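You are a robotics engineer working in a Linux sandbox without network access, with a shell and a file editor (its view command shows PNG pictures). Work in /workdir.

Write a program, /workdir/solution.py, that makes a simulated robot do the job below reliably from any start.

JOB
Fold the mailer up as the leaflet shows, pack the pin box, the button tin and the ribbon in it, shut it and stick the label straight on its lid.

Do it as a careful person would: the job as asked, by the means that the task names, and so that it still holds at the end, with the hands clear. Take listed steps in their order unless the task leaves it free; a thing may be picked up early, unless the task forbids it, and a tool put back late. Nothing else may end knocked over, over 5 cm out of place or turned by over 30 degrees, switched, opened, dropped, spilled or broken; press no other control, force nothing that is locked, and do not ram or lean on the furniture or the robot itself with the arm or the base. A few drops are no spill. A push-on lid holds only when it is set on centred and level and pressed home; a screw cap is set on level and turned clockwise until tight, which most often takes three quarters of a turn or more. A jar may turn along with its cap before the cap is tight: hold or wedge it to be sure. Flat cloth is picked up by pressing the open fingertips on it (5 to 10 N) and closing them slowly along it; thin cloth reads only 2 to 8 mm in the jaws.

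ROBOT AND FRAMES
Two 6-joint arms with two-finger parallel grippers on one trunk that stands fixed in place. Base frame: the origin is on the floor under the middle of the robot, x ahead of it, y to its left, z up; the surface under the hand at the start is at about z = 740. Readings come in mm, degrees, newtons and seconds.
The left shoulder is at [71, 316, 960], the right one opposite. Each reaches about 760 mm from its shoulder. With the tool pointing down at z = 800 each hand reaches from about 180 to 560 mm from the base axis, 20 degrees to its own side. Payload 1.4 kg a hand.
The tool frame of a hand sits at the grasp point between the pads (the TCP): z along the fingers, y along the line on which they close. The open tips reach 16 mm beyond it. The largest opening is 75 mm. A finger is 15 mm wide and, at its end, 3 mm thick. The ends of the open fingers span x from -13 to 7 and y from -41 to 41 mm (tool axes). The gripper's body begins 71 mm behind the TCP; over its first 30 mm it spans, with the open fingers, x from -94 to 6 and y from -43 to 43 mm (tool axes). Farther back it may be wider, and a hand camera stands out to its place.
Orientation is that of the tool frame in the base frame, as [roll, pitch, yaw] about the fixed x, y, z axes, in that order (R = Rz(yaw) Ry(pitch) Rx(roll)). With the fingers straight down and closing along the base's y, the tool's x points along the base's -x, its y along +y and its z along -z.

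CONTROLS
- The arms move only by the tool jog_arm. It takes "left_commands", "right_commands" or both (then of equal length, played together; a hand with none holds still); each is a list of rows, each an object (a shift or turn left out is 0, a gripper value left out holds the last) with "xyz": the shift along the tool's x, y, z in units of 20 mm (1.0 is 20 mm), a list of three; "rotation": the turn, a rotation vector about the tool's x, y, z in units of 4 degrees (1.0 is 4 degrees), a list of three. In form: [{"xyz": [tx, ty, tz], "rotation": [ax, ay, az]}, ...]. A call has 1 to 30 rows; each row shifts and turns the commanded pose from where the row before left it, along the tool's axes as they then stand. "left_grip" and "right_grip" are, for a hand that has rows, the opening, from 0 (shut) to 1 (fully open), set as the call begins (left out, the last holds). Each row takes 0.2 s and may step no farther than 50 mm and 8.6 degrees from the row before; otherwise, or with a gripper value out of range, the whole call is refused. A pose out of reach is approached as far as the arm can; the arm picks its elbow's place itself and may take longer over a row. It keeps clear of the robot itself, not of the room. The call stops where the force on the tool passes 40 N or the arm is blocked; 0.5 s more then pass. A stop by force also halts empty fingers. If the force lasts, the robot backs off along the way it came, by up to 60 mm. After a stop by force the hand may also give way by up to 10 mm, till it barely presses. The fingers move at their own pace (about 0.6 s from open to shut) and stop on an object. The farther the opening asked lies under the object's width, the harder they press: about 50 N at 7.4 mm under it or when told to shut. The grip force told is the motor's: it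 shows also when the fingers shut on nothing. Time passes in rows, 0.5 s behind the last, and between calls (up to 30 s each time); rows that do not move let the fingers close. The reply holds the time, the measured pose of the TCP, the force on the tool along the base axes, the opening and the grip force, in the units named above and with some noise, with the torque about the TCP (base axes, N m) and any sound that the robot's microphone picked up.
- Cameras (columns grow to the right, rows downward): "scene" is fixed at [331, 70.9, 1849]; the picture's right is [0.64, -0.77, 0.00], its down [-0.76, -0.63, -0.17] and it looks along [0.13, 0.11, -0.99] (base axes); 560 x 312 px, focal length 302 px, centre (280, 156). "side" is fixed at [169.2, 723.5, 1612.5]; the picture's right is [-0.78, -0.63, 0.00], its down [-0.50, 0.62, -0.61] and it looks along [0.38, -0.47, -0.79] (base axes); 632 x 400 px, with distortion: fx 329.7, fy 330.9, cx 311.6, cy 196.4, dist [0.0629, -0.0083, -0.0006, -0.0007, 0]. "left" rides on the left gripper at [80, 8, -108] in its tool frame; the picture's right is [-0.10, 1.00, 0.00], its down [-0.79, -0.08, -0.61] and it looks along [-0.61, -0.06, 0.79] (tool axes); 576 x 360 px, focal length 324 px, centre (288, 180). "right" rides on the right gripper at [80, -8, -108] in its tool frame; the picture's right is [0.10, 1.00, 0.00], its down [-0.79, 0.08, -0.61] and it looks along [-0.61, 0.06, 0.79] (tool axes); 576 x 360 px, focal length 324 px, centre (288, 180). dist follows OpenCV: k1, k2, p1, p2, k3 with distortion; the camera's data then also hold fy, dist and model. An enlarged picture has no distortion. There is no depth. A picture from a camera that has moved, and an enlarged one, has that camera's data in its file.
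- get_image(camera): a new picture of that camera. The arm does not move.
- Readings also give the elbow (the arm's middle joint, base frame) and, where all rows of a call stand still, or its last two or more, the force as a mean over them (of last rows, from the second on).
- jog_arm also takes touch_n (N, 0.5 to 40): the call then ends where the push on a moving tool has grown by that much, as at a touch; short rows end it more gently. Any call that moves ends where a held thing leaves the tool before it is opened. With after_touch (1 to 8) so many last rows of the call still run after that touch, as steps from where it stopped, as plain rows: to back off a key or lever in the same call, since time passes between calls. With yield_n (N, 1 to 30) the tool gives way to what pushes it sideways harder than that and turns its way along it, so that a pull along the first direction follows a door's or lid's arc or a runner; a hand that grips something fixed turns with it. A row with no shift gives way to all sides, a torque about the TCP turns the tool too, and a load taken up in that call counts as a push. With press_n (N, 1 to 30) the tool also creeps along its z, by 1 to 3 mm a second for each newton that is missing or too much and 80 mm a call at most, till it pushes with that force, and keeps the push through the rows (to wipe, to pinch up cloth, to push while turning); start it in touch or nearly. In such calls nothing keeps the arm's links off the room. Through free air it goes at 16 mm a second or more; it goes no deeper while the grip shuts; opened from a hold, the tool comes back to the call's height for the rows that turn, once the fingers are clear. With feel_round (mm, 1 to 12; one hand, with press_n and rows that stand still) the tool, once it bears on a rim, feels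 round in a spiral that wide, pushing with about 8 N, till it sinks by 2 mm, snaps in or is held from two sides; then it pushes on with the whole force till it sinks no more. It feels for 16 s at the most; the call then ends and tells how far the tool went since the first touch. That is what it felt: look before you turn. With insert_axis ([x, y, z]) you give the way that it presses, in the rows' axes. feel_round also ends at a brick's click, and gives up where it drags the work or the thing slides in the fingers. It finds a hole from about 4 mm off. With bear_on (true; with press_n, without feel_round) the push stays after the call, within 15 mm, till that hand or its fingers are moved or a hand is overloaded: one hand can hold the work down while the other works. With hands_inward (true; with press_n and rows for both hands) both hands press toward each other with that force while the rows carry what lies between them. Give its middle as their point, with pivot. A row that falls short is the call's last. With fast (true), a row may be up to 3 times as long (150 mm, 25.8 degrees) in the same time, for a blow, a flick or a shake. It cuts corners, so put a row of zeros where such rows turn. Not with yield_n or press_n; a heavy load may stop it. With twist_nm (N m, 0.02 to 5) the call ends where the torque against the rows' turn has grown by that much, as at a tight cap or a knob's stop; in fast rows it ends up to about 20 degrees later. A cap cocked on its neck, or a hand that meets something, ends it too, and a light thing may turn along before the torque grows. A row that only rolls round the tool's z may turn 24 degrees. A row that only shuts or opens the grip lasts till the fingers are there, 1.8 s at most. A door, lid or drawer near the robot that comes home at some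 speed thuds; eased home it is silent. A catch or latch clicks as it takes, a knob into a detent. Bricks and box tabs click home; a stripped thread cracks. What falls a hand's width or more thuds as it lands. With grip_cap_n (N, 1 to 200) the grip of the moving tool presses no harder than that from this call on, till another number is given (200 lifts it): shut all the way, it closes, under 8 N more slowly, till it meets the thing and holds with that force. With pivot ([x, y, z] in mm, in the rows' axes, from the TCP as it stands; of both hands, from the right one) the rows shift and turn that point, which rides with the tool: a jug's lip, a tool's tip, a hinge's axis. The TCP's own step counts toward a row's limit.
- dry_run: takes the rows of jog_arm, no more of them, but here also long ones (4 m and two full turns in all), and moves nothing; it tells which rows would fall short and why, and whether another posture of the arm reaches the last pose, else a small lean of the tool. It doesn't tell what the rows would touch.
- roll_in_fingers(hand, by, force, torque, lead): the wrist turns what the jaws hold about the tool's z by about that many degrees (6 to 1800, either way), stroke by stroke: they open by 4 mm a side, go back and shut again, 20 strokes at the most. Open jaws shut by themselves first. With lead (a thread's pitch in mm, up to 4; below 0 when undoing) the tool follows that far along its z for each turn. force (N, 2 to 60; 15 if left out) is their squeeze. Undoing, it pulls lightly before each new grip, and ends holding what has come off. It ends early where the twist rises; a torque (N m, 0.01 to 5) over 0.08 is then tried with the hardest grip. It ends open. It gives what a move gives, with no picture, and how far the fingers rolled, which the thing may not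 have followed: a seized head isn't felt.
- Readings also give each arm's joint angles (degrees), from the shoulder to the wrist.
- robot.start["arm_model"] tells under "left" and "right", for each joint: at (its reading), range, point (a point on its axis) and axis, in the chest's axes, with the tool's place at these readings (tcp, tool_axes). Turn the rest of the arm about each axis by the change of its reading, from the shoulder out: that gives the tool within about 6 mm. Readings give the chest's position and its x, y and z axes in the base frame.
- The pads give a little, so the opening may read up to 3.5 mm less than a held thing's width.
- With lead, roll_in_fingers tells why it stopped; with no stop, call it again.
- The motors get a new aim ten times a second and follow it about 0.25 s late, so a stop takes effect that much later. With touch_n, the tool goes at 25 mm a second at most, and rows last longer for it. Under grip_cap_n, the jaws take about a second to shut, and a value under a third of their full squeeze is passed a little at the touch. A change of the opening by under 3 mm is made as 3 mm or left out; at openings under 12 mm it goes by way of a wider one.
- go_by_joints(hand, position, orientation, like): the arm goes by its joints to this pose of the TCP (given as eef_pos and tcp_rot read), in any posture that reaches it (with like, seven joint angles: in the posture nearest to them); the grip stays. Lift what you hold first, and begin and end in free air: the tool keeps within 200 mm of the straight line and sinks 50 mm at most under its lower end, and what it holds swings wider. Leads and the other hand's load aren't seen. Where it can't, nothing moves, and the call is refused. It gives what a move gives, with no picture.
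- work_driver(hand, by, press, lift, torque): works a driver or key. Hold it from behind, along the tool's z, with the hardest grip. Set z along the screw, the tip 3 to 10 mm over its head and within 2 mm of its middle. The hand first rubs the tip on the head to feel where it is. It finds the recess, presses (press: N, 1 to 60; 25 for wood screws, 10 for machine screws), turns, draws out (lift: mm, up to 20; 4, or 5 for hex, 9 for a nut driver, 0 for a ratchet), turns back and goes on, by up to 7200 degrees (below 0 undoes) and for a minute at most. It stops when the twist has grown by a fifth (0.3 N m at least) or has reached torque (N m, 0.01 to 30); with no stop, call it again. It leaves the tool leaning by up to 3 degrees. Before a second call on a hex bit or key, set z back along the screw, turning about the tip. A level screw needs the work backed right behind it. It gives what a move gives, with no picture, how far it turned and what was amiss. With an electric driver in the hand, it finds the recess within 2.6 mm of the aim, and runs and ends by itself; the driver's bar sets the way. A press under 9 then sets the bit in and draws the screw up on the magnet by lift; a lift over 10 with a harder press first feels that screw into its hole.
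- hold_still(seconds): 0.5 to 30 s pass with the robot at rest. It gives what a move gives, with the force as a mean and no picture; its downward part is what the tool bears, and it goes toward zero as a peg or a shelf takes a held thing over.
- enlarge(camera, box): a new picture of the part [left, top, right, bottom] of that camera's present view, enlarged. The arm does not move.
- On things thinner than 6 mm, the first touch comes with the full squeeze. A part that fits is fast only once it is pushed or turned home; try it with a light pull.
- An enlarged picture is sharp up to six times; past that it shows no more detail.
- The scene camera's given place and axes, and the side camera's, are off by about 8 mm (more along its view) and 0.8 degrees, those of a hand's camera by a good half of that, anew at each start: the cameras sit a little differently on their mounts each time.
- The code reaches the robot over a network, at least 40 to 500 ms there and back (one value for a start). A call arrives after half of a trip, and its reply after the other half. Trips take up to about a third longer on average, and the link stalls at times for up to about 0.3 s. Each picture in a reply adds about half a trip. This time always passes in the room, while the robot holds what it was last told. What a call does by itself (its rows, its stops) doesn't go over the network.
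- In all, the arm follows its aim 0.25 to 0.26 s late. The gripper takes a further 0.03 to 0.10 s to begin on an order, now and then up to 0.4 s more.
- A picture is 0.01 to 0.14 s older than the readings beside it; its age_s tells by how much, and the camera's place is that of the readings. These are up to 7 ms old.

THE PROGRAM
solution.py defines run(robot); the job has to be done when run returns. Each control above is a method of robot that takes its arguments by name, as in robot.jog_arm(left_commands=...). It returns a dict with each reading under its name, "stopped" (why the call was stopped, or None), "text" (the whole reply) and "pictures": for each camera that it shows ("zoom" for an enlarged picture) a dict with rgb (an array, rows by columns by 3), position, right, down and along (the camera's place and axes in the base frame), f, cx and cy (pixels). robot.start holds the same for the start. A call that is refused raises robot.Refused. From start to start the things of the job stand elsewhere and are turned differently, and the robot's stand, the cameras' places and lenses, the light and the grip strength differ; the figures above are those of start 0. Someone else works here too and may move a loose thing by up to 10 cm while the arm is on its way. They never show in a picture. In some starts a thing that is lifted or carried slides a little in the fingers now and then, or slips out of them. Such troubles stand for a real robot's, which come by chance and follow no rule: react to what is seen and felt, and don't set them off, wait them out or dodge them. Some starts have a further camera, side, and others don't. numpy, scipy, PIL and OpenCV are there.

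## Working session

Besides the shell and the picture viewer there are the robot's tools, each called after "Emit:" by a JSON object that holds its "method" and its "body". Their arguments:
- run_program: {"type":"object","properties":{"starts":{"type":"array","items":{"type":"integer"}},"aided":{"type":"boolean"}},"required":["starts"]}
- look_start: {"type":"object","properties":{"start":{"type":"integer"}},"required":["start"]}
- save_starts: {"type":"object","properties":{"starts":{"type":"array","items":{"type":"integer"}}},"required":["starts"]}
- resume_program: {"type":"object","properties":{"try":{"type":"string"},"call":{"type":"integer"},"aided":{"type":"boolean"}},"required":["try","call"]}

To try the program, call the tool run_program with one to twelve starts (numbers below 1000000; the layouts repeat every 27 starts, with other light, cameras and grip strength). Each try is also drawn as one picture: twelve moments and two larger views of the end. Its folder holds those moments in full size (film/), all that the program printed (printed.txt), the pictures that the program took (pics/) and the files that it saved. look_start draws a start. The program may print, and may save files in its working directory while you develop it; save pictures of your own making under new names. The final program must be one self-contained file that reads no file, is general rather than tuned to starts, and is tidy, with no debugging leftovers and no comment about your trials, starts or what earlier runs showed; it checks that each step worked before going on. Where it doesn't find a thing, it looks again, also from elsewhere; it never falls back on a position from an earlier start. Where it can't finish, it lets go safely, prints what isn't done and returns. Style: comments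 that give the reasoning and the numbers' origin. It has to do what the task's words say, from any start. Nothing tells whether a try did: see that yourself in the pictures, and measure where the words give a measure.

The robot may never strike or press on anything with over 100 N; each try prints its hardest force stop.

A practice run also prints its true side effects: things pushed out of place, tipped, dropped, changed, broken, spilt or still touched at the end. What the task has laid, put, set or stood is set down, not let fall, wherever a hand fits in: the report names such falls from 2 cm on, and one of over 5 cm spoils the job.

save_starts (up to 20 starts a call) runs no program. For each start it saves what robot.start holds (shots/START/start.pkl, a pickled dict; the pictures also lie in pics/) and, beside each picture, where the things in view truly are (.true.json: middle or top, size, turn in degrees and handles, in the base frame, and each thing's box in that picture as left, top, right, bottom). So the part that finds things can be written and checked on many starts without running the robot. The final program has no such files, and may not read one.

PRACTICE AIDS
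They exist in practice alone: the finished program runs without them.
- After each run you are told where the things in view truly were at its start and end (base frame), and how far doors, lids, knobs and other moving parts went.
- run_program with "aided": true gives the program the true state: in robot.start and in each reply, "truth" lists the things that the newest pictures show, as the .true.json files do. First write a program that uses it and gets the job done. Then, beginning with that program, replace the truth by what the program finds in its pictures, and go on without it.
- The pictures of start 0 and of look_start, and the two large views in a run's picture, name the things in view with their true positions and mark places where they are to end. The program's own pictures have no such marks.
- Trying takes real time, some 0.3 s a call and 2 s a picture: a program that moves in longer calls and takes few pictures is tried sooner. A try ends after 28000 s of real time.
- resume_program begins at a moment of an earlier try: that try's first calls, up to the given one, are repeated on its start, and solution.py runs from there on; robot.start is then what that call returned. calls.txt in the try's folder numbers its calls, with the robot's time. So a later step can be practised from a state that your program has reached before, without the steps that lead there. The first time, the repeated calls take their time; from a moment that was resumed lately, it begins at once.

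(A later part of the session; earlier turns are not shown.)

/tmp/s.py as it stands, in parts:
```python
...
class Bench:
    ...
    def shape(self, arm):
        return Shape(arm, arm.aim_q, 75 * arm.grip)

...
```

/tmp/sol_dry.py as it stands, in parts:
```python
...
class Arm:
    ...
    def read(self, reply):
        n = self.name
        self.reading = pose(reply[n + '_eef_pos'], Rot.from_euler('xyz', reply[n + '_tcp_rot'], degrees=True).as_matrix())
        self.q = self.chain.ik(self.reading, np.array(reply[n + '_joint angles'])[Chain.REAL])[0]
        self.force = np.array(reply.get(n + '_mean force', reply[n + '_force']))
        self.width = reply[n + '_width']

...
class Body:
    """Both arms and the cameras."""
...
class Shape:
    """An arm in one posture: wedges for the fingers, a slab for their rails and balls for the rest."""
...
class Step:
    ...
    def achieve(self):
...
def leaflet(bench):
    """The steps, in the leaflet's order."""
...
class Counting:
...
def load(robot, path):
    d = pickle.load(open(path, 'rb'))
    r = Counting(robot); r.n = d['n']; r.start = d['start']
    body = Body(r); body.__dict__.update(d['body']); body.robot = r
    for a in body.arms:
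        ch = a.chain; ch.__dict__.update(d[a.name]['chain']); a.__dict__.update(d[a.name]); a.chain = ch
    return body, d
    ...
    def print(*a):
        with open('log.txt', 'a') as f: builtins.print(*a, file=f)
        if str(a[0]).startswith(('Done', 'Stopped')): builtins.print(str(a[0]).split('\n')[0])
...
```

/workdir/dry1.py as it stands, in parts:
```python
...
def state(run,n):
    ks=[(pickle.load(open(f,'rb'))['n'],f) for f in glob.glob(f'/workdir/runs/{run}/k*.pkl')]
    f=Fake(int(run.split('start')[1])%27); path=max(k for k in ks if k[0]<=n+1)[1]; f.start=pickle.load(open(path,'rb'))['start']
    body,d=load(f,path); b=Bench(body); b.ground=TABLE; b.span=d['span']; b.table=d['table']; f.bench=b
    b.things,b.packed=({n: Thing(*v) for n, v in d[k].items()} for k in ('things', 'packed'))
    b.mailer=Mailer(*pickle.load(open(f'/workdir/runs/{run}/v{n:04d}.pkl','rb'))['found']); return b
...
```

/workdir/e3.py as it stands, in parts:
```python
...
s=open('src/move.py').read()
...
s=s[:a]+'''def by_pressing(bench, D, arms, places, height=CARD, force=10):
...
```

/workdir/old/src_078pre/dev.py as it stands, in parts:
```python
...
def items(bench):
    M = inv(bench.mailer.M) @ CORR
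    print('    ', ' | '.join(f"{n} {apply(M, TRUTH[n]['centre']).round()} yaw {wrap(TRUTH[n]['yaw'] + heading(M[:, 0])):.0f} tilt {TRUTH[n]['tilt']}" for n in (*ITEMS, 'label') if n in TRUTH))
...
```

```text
truly, at the start (base frame, mm): mailer middle [258.0, 156.0, 741.0], turned -104.0 degrees; pin box middle [458.0, 446.0, 756.0], turned 62.0 degrees; mailer inside top [262.0, 155.0, 743.0], turned -104.0 degrees; button tin middle [523.0, 403.0, 756.0], turned 44.0 degrees; ribbon middle [394.0, 489.0, 756.0], turned 76.0 degrees; label middle [415.0, -150.0, 815.0], turned -85.0 degrees; mailer right back ear middle [307.0, 29.0, 741.0], turned to 0.0 degrees (shut 90.0, open 0.0); mailer right wall top middle [220.0, 3.0, 741.0], turned to -0.0 degrees (shut 90.0, open 0.0); mailer right outer wall middle [228.0, 36.0, 741.0], turned to -0.0 degrees (shut 90.0, open 0.0); mailer left inner wall middle [305.0, 341.0, 741.0], turned to -0.0 degrees (shut 90.0, open 0.0); mailer right inner wall middle [212.0, -29.0, 741.0], turned to -0.0 degrees (shut 90.0, open 0.0); mailer left wall top middle [297.0, 309.0, 741.0], turned to -0.0 degrees (shut 90.0, open 0.0); mailer right lid wing middle [385.0, 17.0, 741.0], turned to 0.0 degrees (shut 90.0, open 0.0); mailer left outer wall middle [288.0, 277.0, 741.0], turned to -0.0 degrees (shut 90.0, open 0.0); mailer left front ear middle [210.0, 283.0, 741.0], turned to -0.0 degrees (shut 90.0, open 0.0); mailer right front ear middle [155.0, 67.0, 741.0], turned to -0.0 degrees (shut 90.0, open 0.0)
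truly, at the end (base frame, mm): mailer middle [430.0, 139.0, 741.0], turned -89.0 degrees; pin box middle [429.0, 91.0, 751.0], turned -3.0 degrees; mailer inside top [434.0, 139.0, 743.0], turned -89.0 degrees; button tin middle [422.0, 185.0, 751.0], turned 122.0 degrees; ribbon middle [451.0, 141.0, 751.0], turned 132.0 degrees; label middle [431.0, 137.0, 802.0], turned -88.0 degrees; parts board middle [458.0, 446.0, 744.0], turned 56.0 degrees; mailer left wall top middle [428.0, 229.0, 803.0], turned to 84.1 degrees (shut 90.0, open 0.0); label feeder middle [458.0, -147.0, 777.0], turned -86.0 degrees; mailer left front ear middle [400.0, 228.0, 771.0], turned to 89.4 degrees (shut 90.0, open 0.0); mailer left outer wall middle [428.0, 232.0, 772.0], turned to 89.6 degrees (shut 90.0, open 0.0); mailer left inner wall middle [428.0, 225.0, 774.0], turned to 95.2 degrees (shut 90.0, open 0.0); mailer left lid wing middle [430.0, 221.0, 778.0], turned to 90.0 degrees (shut 90.0, open 0.0); mailer left back ear middle [455.0, 229.0, 770.0], turned to 89.4 degrees (shut 90.0, open 0.0); mailer lid middle [431.0, 139.0, 800.0], turned to 91.5 degrees (shut 90.0, open 0.0); mailer front wall middle [381.0, 137.0, 772.0], turned to 89.2 degrees (shut 90.0, open 0.0)
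truly, parts that move: mailer right back ear turns from 90 (shut) to 0 (open) degrees: 0 at the start, -17.9 to 154 on the way, 89.4 at the end; mailer right wall top turns from 90 (shut) to 0 (open) degrees: -0 at the start, -1 to 81.4 on the way, 80.3 at the end; mailer right outer wall turns from 90 (shut) to 0 (open) degrees: -0 at the start, -0.3 to 90.4 on the way, 89.6 at the end; mailer left inner wall turns from 90 (shut) to 0 (open) degrees: -0 at the start, -0 to 134.6 on the way, 95.2 at the end; mailer right inner wall turns from 90 (shut) to 0 (open) degrees: -0 at the start, -0.2 to 116.9 on the way, 98.9 at the end; mailer left wall top turns from 90 (shut) to 0 (open) degrees: -0 at the start, -0.5 to 84.4 on the way, 84.1 at the end; mailer right lid wing turns from 90 (shut) to 0 (open) degrees: 0 at the start, 0 to 158.8 on the way, 94.3 at the end; mailer left outer wall turns from 90 (shut) to 0 (open) degrees: -0 at the start, -0.1 to 90.5 on the way, 89.6 at the end
Done: the mailer is folded, packed, shut and labelled.

start 316: the program ran to its end; ended at 2536 s after 1423 calls; force stops 3, the hardest at 47 N; side effects: none; picture: runs/090_start316/film.png
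truly, at the start (base frame, mm): mailer middle [359.0, 32.0, 741.0], turned -83.0 degrees; pin box middle [530.0, 335.0, 756.0], turned -36.0 degrees; mailer inside top [363.0, 33.0, 743.0], turned -83.0 degrees; button tin middle [478.0, 277.0, 756.0], turned -54.0 degrees; ribbon middle [582.0, 393.0, 756.0], turned -22.0 degrees; label middle [545.0, -230.0, 815.0], turned -114.0 degrees; mailer right front ear middle [295.0, -88.0, 741.0], turned to -0.0 degrees (shut 90.0, open 0.0); mailer right outer wall middle [374.0, -91.0, 741.0], turned to -0.0 degrees (shut 90.0, open 0.0); mailer right wall top middle [378.0, -124.0, 741.0], turned to -0.0 degrees (shut 90.0, open 0.0); mailer right inner wall middle [382.0, -157.0, 741.0], turned to -0.0 degrees (shut 90.0, open 0.0); mailer front wall middle [281.0, 23.0, 741.0], turned to 0.0 degrees (shut 90.0, open 0.0); mailer right back ear middle [450.0, -69.0, 741.0], turned to 0.0 degrees (shut 90.0, open 0.0); mailer back wall middle [438.0, 42.0, 741.0], turned to -0.0 degrees (shut 90.0, open 0.0); mailer right lid wing middle [528.0, -52.0, 741.0], turned to 0.0 degrees (shut 90.0, open 0.0); mailer left front ear middle [268.0, 133.0, 741.0], turned to -0.0 degrees (shut 90.0, open 0.0); mailer lid middle [516.0, 51.0, 741.0], turned to -0.0 degrees (shut 90.0, open 0.0)
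truly, at the end (base frame, mm): mailer middle [445.0, -17.0, 741.0], turned -93.0 degrees; pin box middle [437.0, -70.0, 751.0], turned -4.0 degrees; mailer inside top [449.0, -17.0, 743.0], turned -93.0 degrees; button tin middle [441.0, 44.0, 751.0], turned 42.0 degrees; ribbon middle [461.0, -22.0, 751.0], turned 32.0 degrees; label middle [545.0, -230.0, 815.0], turned -114.0 degrees; parts board middle [530.0, 335.0, 744.0], turned -42.0 degrees; mailer right wall top middle [440.0, -107.0, 802.0], turned to 93.1 degrees (shut 90.0, open 0.0); mailer right front ear middle [412.0, -106.0, 771.0], turned to 89.4 degrees (shut 90.0, open 0.0); mailer right lid wing middle [440.0, -98.0, 789.0], turned to 92.6 degrees (shut 90.0, open 0.0); mailer right outer wall middle [440.0, -111.0, 772.0], turned to 89.5 degrees (shut 90.0, open 0.0); label feeder middle [584.0, -247.0, 777.0], turned -114.0 degrees; mailer left wall top middle [450.0, 73.0, 803.0], turned to 74.9 degrees (shut 90.0, open 0.0); mailer right inner wall middle [440.0, -104.0, 772.0], turned to 86.3 degrees (shut 90.0, open 0.0); mailer right back ear middle [468.0, -109.0, 771.0], turned to 89.4 degrees (shut 90.0, open 0.0); mailer left front ear middle [422.0, 74.0, 771.0], turned to 89.4 degrees (shut 90.0, open 0.0)
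truly, parts that move: mailer right front ear turns from 90 (shut) to 0 (open) degrees: -0 at the start, -0 to 147.1 on the way, 89.4 at the end; mailer right outer wall turns from 90 (shut) to 0 (open) degrees: -0 at the start, -0.1 to 91.1 on the way, 89.5 at the end; mailer right wall top turns from 90 (shut) to 0 (open) degrees: -0 at the start, -9.2 to 94.7 on the way, 93.1 at the end; mailer right inner wall turns from 90 (shut) to 0 (open) degrees: -0 at the start, -0.1 to 133.3 on the way, 86.3 at the end; mailer front wall turns from 90 (shut) to 0 (open) degrees: 0 at the start, -0.1 to 132.4 on the way, 89.7 at the end; mailer right back ear turns from 90 (shut) to 0 (open) degrees: 0 at the start, -17.2 to 147.6 on the way, 89.4 at the end; mailer back wall turns from 90 (shut) to 0 (open) degrees: -0 at the start, -0.1 to 148.7 on the way, 89.8 at the end; mailer right lid wing turns from 90 (shut) to 0 (open) degrees: 0 at the start, 0 to 156.8 on the way, 92.6 at the end
Stopped: could not shut the lid (the lid met something on its way down).

start 315: the program ran to its end; ended at 2397 s after 1335 calls; force stops 0; side effects: none; picture: runs/090_start315/film.png
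truly, at the start (base frame, mm): mailer middle [432.0, -18.0, 741.0], turned -117.0 degrees; pin box middle [456.0, 371.0, 756.0], turned -31.0 degrees; mailer inside top [435.0, -20.0, 743.0], turned -117.0 degrees; button tin middle [409.0, 308.0, 756.0], turned -49.0 degrees; ribbon middle [503.0, 433.0, 756.0], turned -17.0 degrees; label middle [479.0, -276.0, 815.0], turned -94.0 degrees; parts board middle [456.0, 371.0, 744.0], turned -37.0 degrees; mailer left front ear middle [412.0, 116.0, 741.0], turned to -0.0 degrees (shut 90.0, open 0.0); mailer right inner wall middle [346.0, -189.0, 741.0], turned to -0.0 degrees (shut 90.0, open 0.0); mailer left inner wall middle [517.0, 153.0, 741.0], turned to -0.0 degrees (shut 90.0, open 0.0); label feeder middle [522.0, -279.0, 777.0], turned -94.0 degrees; mailer left wall top middle [503.0, 123.0, 741.0], turned to -0.0 degrees (shut 90.0, open 0.0); mailer left outer wall middle [487.0, 93.0, 741.0], turned to -0.0 degrees (shut 90.0, open 0.0); mailer right wall top middle [361.0, -159.0, 741.0], turned to -0.0 degrees (shut 90.0, open 0.0); mailer front wall middle [361.0, 17.0, 741.0], turned to 0.0 degrees (shut 90.0, open 0.0); mailer right outer wall middle [376.0, -129.0, 741.0], turned to -0.0 degrees (shut 90.0, open 0.0)
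truly, at the end (base frame, mm): mailer middle [385.0, -40.0, 741.0], turned -105.0 degrees; pin box middle [368.0, -86.0, 751.0], turned -19.0 degrees; mailer inside top [389.0, -41.0, 743.0], turned -105.0 degrees; button tin middle [387.0, 8.0, 751.0], turned 30.0 degrees; ribbon middle [403.0, -42.0, 751.0], turned 37.0 degrees; label middle [386.0, -41.0, 802.0], turned -106.0 degrees; parts board middle [456.0, 370.0, 744.0], turned -37.0 degrees; mailer right wall top middle [362.0, -127.0, 803.0], turned to 75.0 degrees (shut 90.0, open 0.0); label feeder middle [522.0, -279.0, 777.0], turned -94.0 degrees; mailer right outer wall middle [361.0, -130.0, 772.0], turned to 89.7 degrees (shut 90.0, open 0.0); mailer right inner wall middle [363.0, -123.0, 775.0], turned to 104.1 degrees (shut 90.0, open 0.0); mailer right back ear middle [388.0, -134.0, 770.0], turned to 89.5 degrees (shut 90.0, open 0.0); mailer right front ear middle [335.0, -119.0, 771.0], turned to 89.4 degrees (shut 90.0, open 0.0); mailer right lid wing middle [366.0, -118.0, 778.0], turned to 93.0 degrees (shut 90.0, open 0.0); mailer left wall top middle [409.0, 48.0, 803.0], turned to 83.3 degrees (shut 90.0, open 0.0); mailer left front ear middle [381.0, 55.0, 771.0], turned to 89.4 degrees (shut 90.0, open 0.0)
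truly, parts that move: mailer left front ear turns from 90 (shut) to 0 (open) degrees: -0 at the start, -32.5 to 150.3 on the way, 89.4 at the end; mailer right inner wall turns from 90 (shut) to 0 (open) degrees: -0 at the start, -0.2 to 127.3 on the way, 104.1 at the end; mailer left inner wall turns from 90 (shut) to 0 (open) degrees: -0 at the start, -0 to 133.7 on the way, 96 at the end; mailer left wall top turns from 90 (shut) to 0 (open) degrees: -0 at the start, -0 to 83.5 on the way, 83.3 at the end; mailer left outer wall turns from 90 (shut) to 0 (open) degrees: -0 at the start, -0.1 to 90.5 on the way, 89.6 at the end; mailer right wall top turns from 90 (shut) to 0 (open) degrees: -0 at the start, -0.1 to 82.4 on the way, 75 at the end; mailer front wall turns from 90 (shut) to 0 (open) degrees: 0 at the start, 0 to 131.8 on the way, 89.2 at the end; mailer right outer wall turns from 90 (shut) to 0 (open) degrees: -0 at the start, -0.1 to 90.4 on the way, 89.7 at the end
Done: the mailer is folded, packed, shut and labelled.

start 323: the program ran to its end; ended at 2158 s after 1066 calls; force stops 3, the hardest at 54 N; side effects: none; picture: runs/090_start323/film.png
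truly, at the start (base frame, mm): mailer middle [271.0, -105.0, 741.0], turned -96.0 degrees; pin box middle [510.0, 151.0, 756.0], turned 166.0 degrees; mailer inside top [275.0, -106.0, 743.0], turned -96.0 degrees; button tin middle [537.0, 224.0, 756.0], turned 148.0 degrees; ribbon middle [483.0, 78.0, 756.0], turned 180.0 degrees; label middle [378.0, -409.0, 815.0], turned -104.0 degrees; mailer back wall middle [350.0, -113.0, 741.0], turned to -0.0 degrees (shut 90.0, open 0.0); mailer right outer wall middle [258.0, -229.0, 741.0], turned to -0.0 degrees (shut 90.0, open 0.0); mailer right back ear middle [337.0, -224.0, 741.0], turned to 0.0 degrees (shut 90.0, open 0.0); mailer front wall middle [192.0, -97.0, 741.0], turned to 0.0 degrees (shut 90.0, open 0.0); mailer right wall top middle [255.0, -262.0, 741.0], turned to -0.0 degrees (shut 90.0, open 0.0); mailer right front ear middle [182.0, -208.0, 741.0], turned to -0.0 degrees (shut 90.0, open 0.0); mailer lid middle [427.0, -121.0, 741.0], turned to -0.0 degrees (shut 90.0, open 0.0); mailer right lid wing middle [417.0, -225.0, 741.0], turned to 0.0 degrees (shut 90.0, open 0.0); mailer right inner wall middle [251.0, -295.0, 741.0], turned to -0.0 degrees (shut 90.0, open 0.0); mailer left back ear middle [360.0, -3.0, 741.0], turned to 0.0 degrees (shut 90.0, open 0.0)
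truly, at the end (base frame, mm): mailer middle [389.0, 35.0, 744.0], turned -91.0 degrees; pin box middle [519.0, 152.0, 756.0], turned 169.0 degrees; mailer inside top [393.0, 35.0, 746.0], turned -91.0 degrees; button tin middle [541.0, 226.0, 756.0], turned 151.0 degrees; ribbon middle [497.0, 77.0, 756.0], turned -177.0 degrees; label middle [378.0, -409.0, 815.0], turned -104.0 degrees; mailer left inner wall middle [388.0, 186.0, 822.0], turned to 7.4 degrees (shut 90.0, open 0.0); mailer left lid wing middle [436.0, 138.0, 855.0], turned to 0.1 degrees (shut 90.0, open 0.0); mailer left wall top middle [389.0, 169.0, 794.0], turned to 1.3 degrees (shut 90.0, open 0.0); mailer left outer wall middle [390.0, 148.0, 768.0], turned to 50.8 degrees (shut 90.0, open 0.0); mailer left front ear middle [361.0, 127.0, 772.0], turned to 87.3 degrees (shut 90.0, open 0.0); mailer tuck flap middle [431.0, 34.0, 929.0], turned to 0.0 degrees (shut 90.0, open 0.0); mailer left back ear middle [417.0, 126.0, 775.0], turned to 86.5 degrees (shut 90.0, open 0.0); label feeder middle [420.0, -420.0, 777.0], turned -104.0 degrees; mailer lid middle [434.0, 34.0, 855.0], turned to -0.1 degrees (shut 90.0, open 0.0); mailer right lid wing middle [432.0, -70.0, 855.0], turned to -1.2 degrees (shut 90.0, open 0.0)
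truly, parts that move: mailer back wall turns from 90 (shut) to 0 (open) degrees: -0 at the start, -0 to 149 on the way, 89.1 at the end; mailer right outer wall turns from 90 (shut) to 0 (open) degrees: -0 at the start, -0.1 to 90.5 on the way, 89.5 at the end; mailer right back ear turns from 90 (shut) to 0 (open) degrees: 0 at the start, -48.5 to 142 on the way, 89.4 at the end; mailer front wall turns from 90 (shut) to 0 (open) degrees: 0 at the start, 0 to 123.9 on the way, 88.4 at the end; mailer right wall top turns from 90 (shut) to 0 (open) degrees: -0 at the start, -0 to 94.6 on the way, 93.6 at the end; mailer right front ear turns from 90 (shut) to 0 (open) degrees: -0 at the start, -17.9 to 148.7 on the way, 89.4 at the end; mailer lid turns from 90 (shut) to 0 (open) degrees: -0 at the start, -0.9 to 1.2 on the way, -0.1 at the end; mailer right lid wing turns from 90 (shut) to 0 (open) degrees: 0 at the start, -1.5 to 0 on the way, -1.2 at the end
Stopped: could not roll the left inner wall over (the hands have no room for it).

start 302: the program ran to its end; ended at 927 s after 485 calls; force stops 8, the hardest at 42 N; side effects: none; picture: runs/090_start302/film.png
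truly, at the start (base frame, mm): mailer middle [362.0, 95.0, 741.0], turned -105.0 degrees; pin box middle [592.0, 403.0, 756.0], turned 53.0 degrees; mailer inside top [366.0, 94.0, 743.0], turned -105.0 degrees; button tin middle [649.0, 350.0, 756.0], turned 35.0 degrees; ribbon middle [535.0, 456.0, 756.0], turned 67.0 degrees; label middle [527.0, -161.0, 815.0], turned -96.0 degrees; mailer right wall top middle [320.0, -57.0, 741.0], turned to -0.0 degrees (shut 90.0, open 0.0); mailer right outer wall middle [329.0, -25.0, 741.0], turned to -0.0 degrees (shut 90.0, open 0.0); mailer right front ear middle [257.0, 8.0, 741.0], turned to -0.0 degrees (shut 90.0, open 0.0); mailer right inner wall middle [311.0, -89.0, 741.0], turned to -0.0 degrees (shut 90.0, open 0.0); mailer right back ear middle [408.0, -33.0, 741.0], turned to 0.0 degrees (shut 90.0, open 0.0); mailer front wall middle [286.0, 116.0, 741.0], turned to -0.0 degrees (shut 90.0, open 0.0); mailer back wall middle [439.0, 74.0, 741.0], turned to -0.0 degrees (shut 90.0, open 0.0); mailer right lid wing middle [486.0, -48.0, 741.0], turned to 0.0 degrees (shut 90.0, open 0.0); mailer lid middle [514.0, 53.0, 741.0], turned to -0.0 degrees (shut 90.0, open 0.0); mailer left front ear middle [317.0, 223.0, 741.0], turned to -0.0 degrees (shut 90.0, open 0.0)
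truly, at the end (base frame, mm): mailer middle [415.0, 74.0, 741.0], turned -93.0 degrees; pin box middle [592.0, 403.0, 756.0], turned 53.0 degrees; mailer inside top [419.0, 74.0, 743.0], turned -93.0 degrees; button tin middle [649.0, 350.0, 756.0], turned 35.0 degrees; ribbon middle [535.0, 456.0, 756.0], turned 67.0 degrees; label middle [527.0, -161.0, 815.0], turned -96.0 degrees; mailer left inner wall middle [426.0, 262.0, 754.0], turned to 23.5 degrees (shut 90.0, open 0.0); mailer left front ear middle [355.0, 186.0, 767.0], turned to 31.9 degrees (shut 90.0, open 0.0); mailer left lid wing middle [481.0, 174.0, 849.0], turned to 0.1 degrees (shut 90.0, open 0.0); mailer left wall top middle [425.0, 231.0, 742.0], turned to 0.5 degrees (shut 90.0, open 0.0); mailer left outer wall middle [423.0, 198.0, 742.0], turned to 0.5 degrees (shut 90.0, open 0.0); mailer right inner wall middle [404.0, -114.0, 753.0], turned to 21.6 degrees (shut 90.0, open 0.0); mailer left back ear middle [480.0, 180.0, 770.0], turned to -16.4 degrees (shut 90.0, open 0.0); mailer right lid wing middle [468.0, -34.0, 849.0], turned to 0.0 degrees (shut 90.0, open 0.0); mailer tuck flap middle [481.0, 70.0, 923.0], turned to -0.0 degrees (shut 90.0, open 0.0); mailer right wall top middle [406.0, -84.0, 742.0], turned to 1.0 degrees (shut 90.0, open 0.0)
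truly, parts that move: mailer right wall top turns from 90 (shut) to 0 (open) degrees: -0 at the start, -0 to 1.2 on the way, 1 at the end; mailer right outer wall turns from 90 (shut) to 0 (open) degrees: -0 at the start, -0.3 to 0.5 on the way, -0 at the end; mailer right front ear turns from 90 (shut) to 0 (open) degrees: -0 at the start, -0 to 0.1 on the way, 0.1 at the end; mailer right inner wall turns from 90 (shut) to 0 (open) degrees: -0 at the start, -0.1 to 50 on the way, 21.6 at the end; mailer right back ear turns from 90 (shut) to 0 (open) degrees: 0 at the start, -19.9 to 0.2 on the way, -19.8 at the end; mailer front wall turns from 90 (shut) to 0 (open) degrees: -0 at the start, -0 to 66.2 on the way, 34.7 at the end; mailer back wall turns from 90 (shut) to 0 (open) degrees: -0 at the start, -0 to 150.1 on the way, 84.2 at the end; mailer right lid wing turns from 90 (shut) to 0 (open) degrees: 0 at the start, 0 to 0 on the way, 0 at the end
Stopped: could not fold up the front wall (an arm was stopped on its way).

start 322: the program ran to its end; ended at 2537 s after 1604 calls; force stops 0; side effects: none; picture: runs/090_start322/film.png
truly, at the start (base frame, mm): mailer middle [311.0, -24.0, 741.0], turned -106.0 degrees; pin box middle [561.0, 228.0, 756.0], turned -4.0 degrees; mailer inside top [315.0, -25.0, 743.0], turned -106.0 degrees; button tin middle [548.0, 151.0, 756.0], turned -22.0 degrees; ribbon middle [575.0, 305.0, 756.0], turned 10.0 degrees; label middle [328.0, -337.0, 815.0], turned -68.0 degrees; mailer front wall middle [235.0, -2.0, 741.0], turned to 0.0 degrees (shut 90.0, open 0.0); mailer right front ear middle [205.0, -109.0, 741.0], turned to -0.0 degrees (shut 90.0, open 0.0); mailer right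 outer wall middle [277.0, -143.0, 741.0], turned to -0.0 degrees (shut 90.0, open 0.0); mailer right wall top middle [267.0, -176.0, 741.0], turned to -0.0 degrees (shut 90.0, open 0.0); mailer back wall middle [388.0, -46.0, 741.0], turned to -0.0 degrees (shut 90.0, open 0.0); mailer right back ear middle [355.0, -153.0, 741.0], turned to 0.0 degrees (shut 90.0, open 0.0); mailer right inner wall middle [258.0, -207.0, 741.0], turned to -0.0 degrees (shut 90.0, open 0.0); mailer left front ear middle [267.0, 105.0, 741.0], turned to -0.0 degrees (shut 90.0, open 0.0); mailer left outer wall middle [346.0, 95.0, 741.0], turned to -0.0 degrees (shut 90.0, open 0.0); mailer left back ear middle [417.0, 61.0, 741.0], turned to 0.0 degrees (shut 90.0, open 0.0)
truly, at the end (base frame, mm): mailer middle [432.0, 50.0, 741.0], turned -87.0 degrees; pin box middle [444.0, 1.0, 751.0], turned 3.0 degrees; mailer inside top [436.0, 50.0, 743.0], turned -87.0 degrees; button tin middle [425.0, 94.0, 751.0], turned 67.0 degrees; ribbon middle [454.0, 47.0, 751.0], turned 85.0 degrees; label middle [328.0, -337.0, 815.0], turned -68.0 degrees; label feeder middle [368.0, -321.0, 777.0], turned -68.0 degrees; mailer left wall top middle [427.0, 140.0, 803.0], turned to 79.9 degrees (shut 90.0, open 0.0); mailer left front ear middle [399.0, 139.0, 771.0], turned to 89.4 degrees (shut 90.0, open 0.0); mailer left outer wall middle [427.0, 143.0, 772.0], turned to 89.6 degrees (shut 90.0, open 0.0); mailer left inner wall middle [428.0, 136.0, 774.0], turned to 99.3 degrees (shut 90.0, open 0.0); mailer left lid wing middle [429.0, 130.0, 778.0], turned to 94.5 degrees (shut 90.0, open 0.0); mailer left back ear middle [454.0, 141.0, 770.0], turned to 89.4 degrees (shut 90.0,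 open 0.0); mailer right wall top middle [436.0, -40.0, 803.0], turned to 85.9 degrees (shut 90.0, open 0.0); mailer right front ear middle [408.0, -41.0, 771.0], turned to 89.4 degrees (shut 90.0, open 0.0); mailer right outer wall middle [436.0, -43.0, 772.0], turned to 89.6 degrees (shut 90.0, open 0.0)
truly, parts that move: mailer front wall turns from 90 (shut) to 0 (open) degrees: 0 at the start, 0 to 124.2 on the way, 89.2 at the end; mailer right front ear turns from 90 (shut) to 0 (open) degrees: -0 at the start, -0 to 146.2 on the way, 89.4 at the end; mailer right outer wall turns from 90 (shut) to 0 (open) degrees: -0 at the start, -0.1 to 90.4 on the way, 89.6 at the end; mailer right wall top turns from 90 (shut) to 0 (open) degrees: -0 at the start, -0 to 87.1 on the way, 85.9 at the end; mailer back wall turns from 90 (shut) to 0 (open) degrees: -0 at the start, -0 to 151 on the way, 91.3 at the end; mailer right back ear turns from 90 (shut) to 0 (open) degrees: 0 at the start, -22.2 to 145.6 on the way, 89.4 at the end; mailer right inner wall turns from 90 (shut) to 0 (open) degrees: -0 at the start, -0 to 135.6 on the way, 93.4 at the end; mailer left front ear turns from 90 (shut) to 0 (open) degrees: -0 at the start, -8.3 to 149.5 on the way, 89.4 at the end
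Stopped: could not lay the label on the lid (the hands have no room for it).
```

```bash
cd /workdir
cat /tmp/dry_all.txt | cut -c1-150 | awk '/Stopped/ || /troubles [1-9]/'; wc -l /tmp/dry_all.txt; for s in 298 304 302; do echo "#### $s"; grep -nE "TROUBLE|stopped|force|reach" runs/090_start$s/log.txt | grep -v " \* " | cut -c1-210 | head -9; done
```

```text
25: 159s calls 499 sim 1117s moves 9 tries 26 troubles 1 staged 1 
24: 214s calls 160 sim 400s moves 7 tries 13 troubles 4 staged 0 Stopped: could not fold in the right back ear (the hands have no room for it).
27 /tmp/dry_all.txt
#### 298
75:   (336) stopped in row 8 (left hand): the held thing left the tool; the commanded pose is now the measured one
76:   (337) stopped (left hand): the held thing left the tool; the commanded pose is now the measured one
160:   (684) stopped in row 4 (right hand): the held thing left the tool; the commanded pose is now the measured one
163:   (693) stopped in row 4 (right hand): the held thing left the tool; the commanded pose is now the measured one
170:   (726) stopped in row 2 (left hand): the held thing left the tool; the commanded pose is now the measured one
171:   (730) stopped in row 3 (left hand): the held thing left the tool; the commanded pose is now the measured one
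172:   (739) stopped in row 6 (left hand): the held thing left the tool; the commanded pose is now the measured one
175:   (745) stopped in row 4 (left hand): the held thing left the tool; the commanded pose is now the measured one
272:   (1185) stopped in row 6 (right hand): the force on the tool passed its limit at 125 N (the readings are from after the stop); the commanded pose is now the measured one
#### 304
53:  TROUBLE the hands have no room for it @make_room>strokes_of return strokes_of(here)
99:   (414) stopped in row 8 (left hand): the held thing left the tool; the commanded pose is now the measured one
100:   (415) stopped (left hand): the held thing left the tool; the commanded pose is now the measured one
178:   (724) stopped in row 9 (right hand): the arm was blocked; the commanded pose is now the measured one
179:  TROUBLE an arm was stopped on its way @do>approach>travel>play self.body.play({arm: rows}, grip_cap_n=200)
186:   (733) stopped in row 2 (right hand): the arm was blocked (forearm on something outside); the commanded pose is now the measured one
187:Stopped: an arm was stopped on its way.
191:   (738) stopped in row 3 (right hand): the arm was blocked; the commanded pose is now the measured one
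#### 302
78:   (346) stopped in row 5 (right hand): the force on the tool passed its limit at 40 N (the readings are from after the stop); the commanded pose is now the measured one
79:  TROUBLE an arm was stopped on its way @do>poise>go>play self.body.play({stroke.arm: rows}, **options)
88:   (364) stopped in row 6 (right hand): the force on the tool passed its limit at 40 N (the readings are from after the stop); the commanded pose is now the measured one
89:  TROUBLE an arm was stopped on its way @do>poise>go>play self.body.play({stroke.arm: rows}, **options)
98:   (382) stopped in row 7 (right hand): the force on the tool passed its limit at 42 N (the readings are from after the stop); the commanded pose is now the measured one
99:  TROUBLE an arm was stopped on its way @do>poise>go>play self.body.play({stroke.arm: rows}, **options)
108:   (400) stopped in row 5 (right hand): the force on the tool passed its limit at 40 N (the readings are from after the stop); the commanded pose is now the measured one
109:  TROUBLE an arm was stopped on its way @do>poise>go>play self.body.play({stroke.arm: rows}, **options)
118:   (418) stopped in row 6 (right hand): the force on the tool passed its limit at 40 N (the readings are from after the stop); the commanded pose is now the measured one
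```

```bash
cd /workdir && sed -n '258,282p' runs/090_start298/log.txt | sed -E 's/\| F=.*//' | cut -c1-190; sed -n '1180,1187p' runs/090_start298/calls.txt | cut -c1-160; ls runs/090_start298 | grep -v pkl; ls runs/090_start298/film
```

```text
  [1129] 5 est 156 tip [ 50.3  27.3 114.9] w 0.0 f [-1.6  2.  -0. ]: lfe=89 lbe=89 LO=90 RT=79 LT=79 LI=100 rw=94 lw=151 | M 2.2 2.2 -0.2 heard: click
  <1139> 0.45 at [427. 143.] -88 err 0.6 1.8 -0.3 
SAVED k18 call 1140
== fold the tuck flap #0 call 1140 real 2812 cpu 206
  * 7.4 left -1 {u: 10, slant: 32, most: 108} reach:5
  * 7.4 right 1 {v: -20, toward: 0, tilt: 45} 
  <1144> 0.41 at [428. 143.] -88 err 0.7 2.1 -0.2 
  [1163] [ 10.   76.3 149. ] tip [ 11.7  75.6 152.4] w 2.0 f [-0.9  4.5 -4.6]: F=90 LID=-18 T=102 rfe=89 rbe=89 RO=90 RT=79 RI=100 rw=94 lw=90 | M -0.6 -1.7 0.2 heard: click
  <1173> 0.39 at [427. 142.] -88 err 0.6 1.5 -0.2 
SAVED k19 call 1174
== shut the lid #0 call 1174 real 2898 cpu 209
  * 2.5 left -1 {u: 0, pitch: 46} 
  * 2.5 right 1 {v: -20, toward: 0, tilt: 45} 
  <1178> 0.36 at [427. 142.] -88 err 0.8 1.5 -0.2 
   (1185) stopped in row 6 (right hand): the force on the tool passed its limit at 125 N (the readings are from after the stop); the commanded pose is now the measured one
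  [1202] 3 [  0.  -16.6 146.7] [-1.7 -0.7 -4.9] tip [ -3.3 -17.9 148.6] w 44.5 f [-0.3 -1.  -3.8]: LID=16 T=91 rfe=89 rbe=89 RO=90 RT=79 LT=79 RI=100 rw=94 lw=90 | M -0.7 -1.6 0.3 heard: cli
  [1209] 5 [  0.  -31.8 130.1] [-0.5  2.5 -2.4] tip [ -2.  -30.9 128.3] w 44.5 f [ 1.2  1.6 -0.3]: LID=33 T=92 rfe=89 rbe=89 RO=90 RT=79 LT=79 RI=100 rw=94 lw=90 | M -0.3 1.5 0.4 heard: clic
  [1215] 4 [  0.  -43.3 110.9] [-0.1 -0.1 -3. ] tip [ -1.7 -41.  110.7] w 41.8 f [ 1.7 -1.5 -0.8]: F=90 LID=46 T=86 rfe=89 rbe=89 RO=90 RT=79 RI=100 rw=94 lw=90 | M -0.5 7.6 -0.5 heard: clic
  [1221] 4 [  0.  -40.  105.2] [ 1.1  1.  -0.7] tip [  1.7 -41.4 103.6] w 38.8 f [1.3 0.6 0.2]: F=90 LID=51 T=83 rfe=89 rbe=89 RO=90 RT=79 RI=100 rw=94 lw=90 | M -1.1 11.6 -0.5 heard: click
  [1226] 3 [  0.  -36.  100.4] [ 3.  -2.6  1.1] tip [  3.6 -34.  102.5] w 36.0 f [ 1.4 -2.2 -0.1]: F=90 LID=54 T=72 rfe=89 rbe=89 RO=90 RT=79 RI=100 rw=94 lw=90 | M -1.8 27.4 -0.7 tilt 1 hea
  [1228] 0 [  0.  -31.3  96.6] [ 3.  -1.9  1.4] tip [  3.7 -32.5  96.2] w 32.3 f [-0.4  1.2 -2.1]: F=90 LID=57 T=74 rfe=89 rbe=89 RO=90 RT=79 RI=100 rw=94 lw=90 | M -1.9 27.7 -0.3 heard: cli
  [1230] 0 [  0.  -35.3  85.1] [ 3.  -1.7  1.5] tip [  3.6 -33.5  86.7] w 32.0 f [ 0.6  0.  -0.4]: F=90 LID=62 T=74 rfe=89 rbe=89 RO=90 RT=79 RI=100 rw=94 lw=90 | M -1.8 29.7 -0.3 heard: cli
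  [1234] 2 [  0.  -37.6  73.1] [ 2.8 -1.9  0.9] tip [  4.8 -36.2  74.3] w 32.0 f [-0.3  0.5 -2. ]: F=90 LID=65 T=75 rfe=89 rbe=89 RO=90 RT=79 RI=100 rw=94 lw=90 | M -1.8 31.7 -0.3 heard: cli
  [1239] [  0.  -24.   68.3] [  0.  -0. -14.] tip [ 31.  -71.7  21.7] w 40.1 f [ 1.2 -0.3  0.5]: F=90 T=60 rfe=89 lfe=89 rbe=89 RO=90 RT=79 RI=100 LI=100 rw=94 | M -0.4 40.5 0.5 heard: click
  <1248> 0.26 at [468. 145.] -89 err 0.4 1.8 -0.0 
1180 2131.0 s jog_arm
1181 2132.1 s jog_arm
1182 2133.1 s jog_arm
1183 2134.2 s jog_arm
1184 2135.2 s jog_arm
1185 2137.6 s jog_arm
1186 2138.4 s go_by_joints
1187 2139.3 s go_by_joints
calls.txt
film
film.png
log.txt
pics
printed.txt
solution.py
00_0s.png
01_76s.png
02_133s.png
03_272s.png
04_525s.png
05_768s.png
06_948s.png
07_1209s.png
08_1652s.png
09_2035s.png
10_2375s.png
11_2718s.png
```

View /workdir/runs/090_start298/film.png

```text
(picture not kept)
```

```bash
cd /workdir && sed -n '68,88p' runs/090_start302/log.txt | grep -v " scene " | cut -c1-200; echo; sed -n '168,191p' runs/090_start304/log.txt | grep -v " scene " | sed -E 's/\| F=.*//' | cut -c1-170;  grep -hE "force on" runs/090_start{306,321,316,323}/log.txt | cut -c1-90
```

```text
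  [314] tipped tip [ 83.9 -78.3   8.5] w 41.3 f [ -0.3  -0.1 -20.1]: B=85 lfe=64 lbe=-16 LI=24 | M 2.2 0.9 0.2 
  <320> 0.67 at [402.  66.] -99 err 0.1 -0.2 0.2 | B=84 lfe=34 rbe=-20 lbe=-17 RI=22 LI=21
== fold up the front wall #1 call 320 real 820 cpu 102
  * 22.0 left -1 (40, -1, array([[13, 74, 40], [34, 41, 34]]), 0) card:5 aimtrunk:4
  <324> 0.73 at [402.  67.] -99 err -0.0 -0.2 0.1 
  [334] held tip [101.6 -41.3  47. ] w 2.0 f [ 0.4 -1.7 -4.9]: F=66 B=84 lfe=44 lbe=-16 LI=24 | M 1.0 17.1 5.0 
  <341> 0.61 at [417.  62.] -95 err 0.1 -0.0 0.1 | F=37 B=83 lfe=33 rbe=-20 lbe=-17 RI=22 LI=21
== fold up the front wall #2 call 341 real 885 cpu 111
  * 10.6 right 1 (32, 1, array([[ 43, 133,78], [ 14, -42, -14]]), -1) trunk:9 table:5 card:4
  <345> 0.60 at [417.  62.] -95 err -0.0 -0.3 0.0 
   (346) stopped in row 5 (right hand): the force on the tool passed its limit at 40 N (the readings are from after the stop); the commanded pose is now the measured one
  TROUBLE an arm was stopped on its way @do>poise>go>play self.body.play({stroke.arm: rows}, **options)
  <355> 0.58 at [417.  62.] -95 err 0.0 -0.3 0.0 | F=37 B=83 lfe=33 rbe=-20 lbe=-17 RI=22 LI=21
== fold up the front wall #3 call 359 real 951 cpu 121
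  * 10.7 right 1 (32, 1, array([[ 43, 133,78], [ 14, -42, -14]]), -1) trunk:9 table:5 card:4
  <363> 0.60 at [417.  62.] -95 err 0.0 -0.3 0.0 
   (364) stopped in row 6 (right hand): the force on the tool passed its limit at 40 N (the readings are from after the stop); the commanded pose is now the measured one

  * 4.8 right 1 {u: 45, tilt: 42} 
  <679> 0.64 at [440.  -1.] -85 err -0.0 0.1 -0.1 
  [699] [96.5 -0.4 43. ] tip [92.4 -1.6 42. ] w 0.0 f [ 1.1 -2.8 -0.2]: F=90 rfe=81 lfe=90 rbe=87 lbe=90 LO=90 LI=22 | M 1.5 0.3 -0.5 
  <709> 0.68 at [440.  -1.] -86 err 0.1 -0.2 0.0 
SAVED k10 call 710
== raise the right side #0 call 710 real 2077 cpu 256
  * 11.7 right 1 {toward: -15, tilt: 43, v: -12} walls:0 card:1 touched:2
  * 11.7 left -1 {u: 55, tilt: 34} card:10
  <714> 0.64 at [440.  -1.] -86 err -0.1 -0.2 0.0 
   (724) the right forearm leant on something, up to 11 N
   (724) stopped in row 9 (right hand): the arm was blocked; the commanded pose is now the measured one
  TROUBLE an arm was stopped on its way @do>approach>travel>play self.body.play({arm: rows}, grip_cap_n=200)
   (728) the right forearm leant on something, up to 16 N
   (729) the right forearm leant on something, up to 12 N
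   (730) the right forearm leant on something, up to 12 N
   (731) the right forearm leant on something, up to 12 N
   (732) the right forearm leant on something, up to 12 N
   (733) the right forearm leant on something, up to 35 N
   (733) stopped in row 2 (right hand): the arm was blocked (forearm on something outside); the commanded pose is now the measured one
Stopped: an arm was stopped on its way.
Not done: raise the right side, roll the right inner wall over, roll the left inner wall over, pack the pin box, pack the button tin, pack the ribbon, fold the right lid 
   (737) the right forearm leant on something, up to 13 N
   (738) the right forearm leant on something, up to 23 N
   (738) stopped in row 3 (right hand): the arm was blocked; the commanded pose is now the measured one
   (719) stopped in row 10 (left hand): the force on the tool passed its limit at 40 N (th
   (392) stopped in row 2 (right hand): the force on the tool passed its limit at 53 N (th
   (609) stopped in row 5 (right hand): the force on the tool passed its limit at 40 N (th
   (619) stopped in row 5 (right hand): the force on the tool passed its limit at 40 N (th
   (686) stopped in row 3 (right hand): the force on the tool passed its limit at 47 N (th
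   (420) stopped in row 7 (left hand): the force on the tool passed its limit at 53 N (the
   (448) stopped in row 6 (left hand): the force on the tool passed its limit at 54 N (the
   (992) stopped in row 2 (left hand): the force on the tool passed its limit at 51 N (the
```

```bash
cd /workdir && python3 - <<'E'
import cv2,pickle,numpy as np
im=cv2.imread('runs/090_start304/film.png'); cv2.imwrite('m1.png',im[600:])
d=pickle.load(open('runs/090_start304/k10.pkl','rb')); print(d['span'],d['table'][:,0].round().tolist())
E
for a in "321 392" "323 420" "323 992" "316 609"; do set -- $a; grep -B4 -A1 "($2) stopped" runs/090_start$1/log.txt | grep -vE "^ +<|scene" | cut -c1-140; done
```

```text
(-380, 820) [[1060.0, 303.0], [1033.0, 422.0], [1016.0, 488.0], [987.0, 599.0], [960.0, 693.0], [906.0, 814.0], [904.0, 818.0], [900.0, 825.0], [863.0, 892.0], [765.0, 896.0], [748.0, 894.0], [727.0, 890.0], [698.0, 883.0], [669.0, 876.0], [580.0, 855.0], [430.0, 818.0], [309.0, 789.0], [156.0, 751.0], [153.0, 750.0], [141.0, 746.0], [137.0, 744.0], [137.0, 732.0], [204.0, 207.0], [210.0, 176.0], [213.0, 167.0], [214.0, 163.0], [227.0, 124.0], [230.0, 116.0], [232.0, 111.0], [404.0, -322.0], [467.0, -370.0], [497.0, -370.0], [735.0, -330.0], [979.0, -248.0], [984.0, -246.0], [988.0, -245.0], [1000.0, -234.0], [1060.0, 293.0]]
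  * 8.5 right 1 (32, 1, array([[ 51, 152,89], [ 27, -62, -27]]), -2) trunk:7 card:4
   (392) stopped in row 2 (right hand): the force on the tool passed its limit at 53 N (the readings are from after the stop); the commanded
   (398) stopped in row 3 (right hand): the held thing left the tool; the commanded pose is now the measured one
  here 17.0 free 7.2 best 12.0 after 8
  * 17.0 left -1 (32, 1, array([[ 42, 143,84], [ 25, -52, -17]]), 3) reach:9 trunk:6 table:9 card:5 aimtrunk:9
   (420) stopped in row 7 (left hand): the force on the tool passed its limit at 53 N (the readings are from after the stop); the commanded 
  TROUBLE an arm was stopped on its way @do>poise>go>play self.body.play({stroke.arm: rows}, **options)
  * 14.9 left -1 {pitch: 42, v: 15} reach:-1 walls:3 card:1 touched:5 aimtrunk:-3
  * 14.9 right 1 {u: 55, tilt: 42} card:1
   (987) stopped in row 4 (left hand): the held thing left the tool; the commanded pose is now the measured one
   (992) stopped in row 2 (left hand): the force on the tool passed its limit at 51 N (the readings are from after the stop); the commanded 
  TROUBLE an arm was stopped on its way @do>go>play self.body.play({stroke.arm: rows}, **options)
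   (588) stopped in row 1 (right hand): the held thing left the tool; the commanded pose is now the measured one
   (596) stopped in row 5 (right hand): the held thing left the tool; the commanded pose is now the measured one
  [601] 15 tip [90.9 26.9 15.9] w 17.5 f [ 3.5 -2.3 -8.2]: F=90 rfe=90 lfe=85 rbe=90 lbe=87 RO=90 LO=46 RT=70 RI=111 | M -1.4 1.9 1.1 
   (602) stopped in row 3 (right hand): the held thing left the tool; the commanded pose is now the measured one
   (609) stopped in row 5 (right hand): the force on the tool passed its limit at 40 N (the readings are from after the stop); the commanded
   (615) stopped in row 5 (right hand): the held thing left the tool; the commanded pose is now the measured one
```

View /workdir/m1.png

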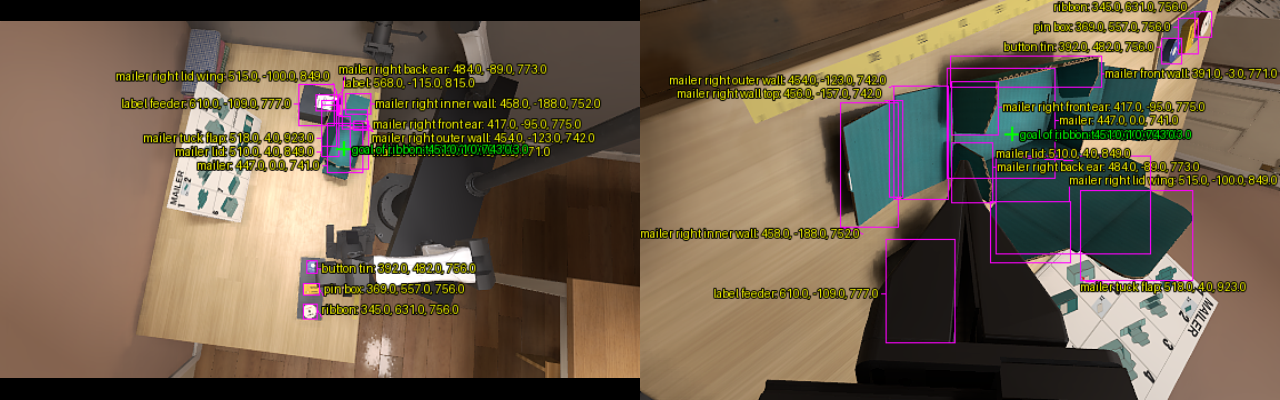

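```bash
cd /workdir && cat dry1.py; cat > t23.py <<'E'
import sys
src=open('dry1.py').read()
sys.argv=['x','090_start304','709','10','11']
hook='''
_tr=Body.play
def play(s,paths,**k):
    for a,rows in paths.items():
        if a.name=='right' and len(rows[0])==6:
            for q in rows[::2]:
                sh=Shape(a,q,0); i=np.argmin(sh.balls[:,1]-sh.radii); sys.stderr.write(f"{s.robot.n} q {q.round()} min y {(sh.balls[i]-sh.radii[i]*Y).round()} ball {i} wrist {sh.balls[14].round()}\\n")
    return _tr(s,paths,**k)
Body.play=play
'''
i=src.rindex('\n',0,len(src)-2)
exec(src[:i]+hook+src[i:])
E
python3 t23.py 2>&1 | grep " q " | head -12
```

```text
# dry1.py run survey_call step_index [stop]: kinematic run from a saved survey
import sys; A=sys.argv[1:]; sys.argv=sys.argv[:1]; __name__='x'
exec(open('/workdir/dry.py').read())
import glob
def state(run,n):
    ks=[(pickle.load(open(f,'rb'))['n'],f) for f in glob.glob(f'/workdir/runs/{run}/k*.pkl')]
    f=Fake(int(run.split('start')[1])%27); path=max(k for k in ks if k[0]<=n+1)[1]; f.start=pickle.load(open(path,'rb'))['start']
    body,d=load(f,path); b=Bench(body); b.ground=TABLE; b.span=d['span']; b.table=d['table']; f.bench=b
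    b.things,b.packed=({n: Thing(*v) for n, v in d[k].items()} for k in ('things', 'packed'))
    b.mailer=Mailer(*pickle.load(open(f'/workdir/runs/{run}/v{n:04d}.pkl','rb'))['found']); return b
if A:
    b=state(A[0],int(A[1]))
    for st in leaflet(b)[int(A[2]):int(A[3]) if A[3:] else int(A[2])+1]:
        try: st.achieve()
        except Trouble as e: print('Stopped',e); break
```

```bash
cd /workdir && python3 - <<'E'
import cv2,glob,numpy as np
a=cv2.imread(sorted(glob.glob('runs/090_start304/film/*'))[-1]); b=cv2.imread(glob.glob('shots/7/pics/*scene.png')[0])
cv2.imwrite('m1.png',np.hstack([cv2.resize(i,(int(i.shape[1]*400/i.shape[0]),400)) for i in (a,b)]))
E
```

```text
(no output)
```

View /workdir/m1.png

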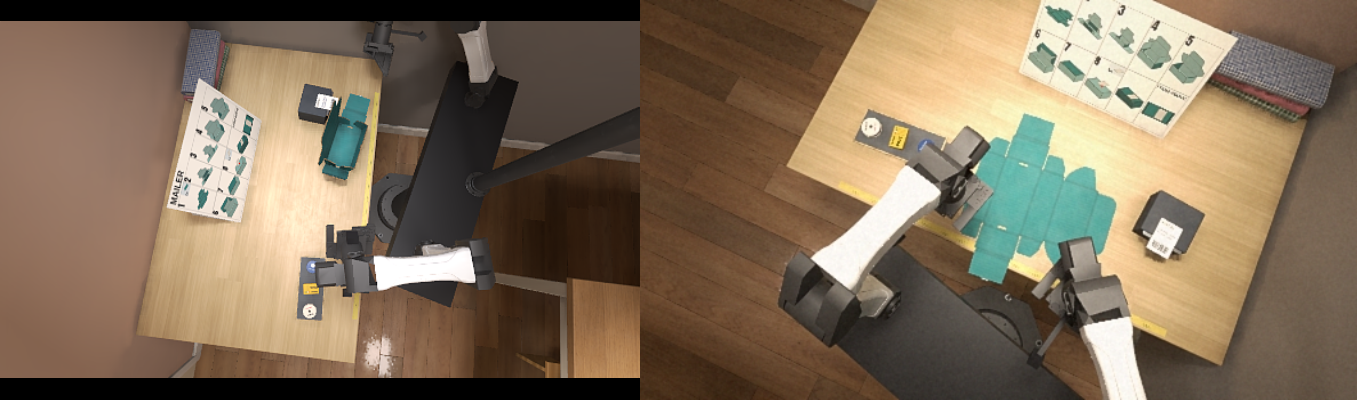

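```bash
cd /workdir && cat > t23.py <<'E'
exec(open('dry1.py').read())
_tr=Body.play
def play(s,paths,**k):
    for a,rows in paths.items():
        if a.name=='right' and len(rows[0])==6:
            for j,q in enumerate(rows):
                sh=Shape(a,q,0); i=np.argmin(sh.balls[:,1]-sh.radii)
                if j%2==0: print(f"{s.robot.n} {j+1} q {q.round()} min y {(sh.balls[i]-sh.radii[i]*Y).round()} ball {i}")
    return _tr(s,paths,**k)
Body.play=play
b=state('090_start304',709); leaflet(b)[10].achieve()
E
python3 t23.py 2>&1 | head -18 | cut -c1-150
```

```text
== raise the right side #0 call 710 real 0 cpu 0
  * 11.7 right 1 {toward: -15, tilt: 43, v: -12} walls:0 card:1 touched:2
  * 11.7 left -1 {u: 55, tilt: 34} card:10
715 1 q [ -4.  13.  90.  79.  51. -43.] min y [ 437. -376. 1148.] ball 13
715 3 q [  3.   7.  90.  80.  51. -48.] min y [ 287. -354. 1072.] ball 0
715 5 q [  9.   2.  89.  82.  52. -54.] min y [  81. -341.  958.] ball 26
715 7 q [  7.   9.  90.  75.  52. -46.] min y [  81. -342.  958.] ball 26
715 9 q [  4.  15.  91.  69.  51. -37.] min y [  81. -343.  958.] ball 26
716 1 q [  3.  18.  91.  66.  51. -33.] min y [  81. -343.  958.] ball 26
716 3 q [ -0.  25.  92.  59.  51. -25.] min y [ 436. -354. 1142.] ball 14
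716 5 q [ -3.  32.  93.  53.  50. -17.] min y [ 453. -374. 1096.] ball 14
716 7 q [-6. 38. 93. 47. 50. -9.] min y [ 518. -396.  977.] ball 13
716 9 q [-9. 45. 94. 40. 49. -1.] min y [ 519. -420.  929.] ball 13
726 1 q [-2. 36. 97. 41. 50.  4.] min y [ 452. -369. 1053.] ball 14
726 3 q [-3. 32. 96. 48. 50. -5.] min y [ 505. -376. 1015.] ball 13
726 5 q [ -5.  28.  94.  56.  50. -14.] min y [ 494. -383. 1044.] ball 13
727 1 q [ -5.  26.  94.  59.  50. -18.] min y [ 488. -387. 1059.] ball 13
727 3 q [ -6.  22.  92.  67.  50. -27.] min y [ 473. -393. 1088.] ball 13
```

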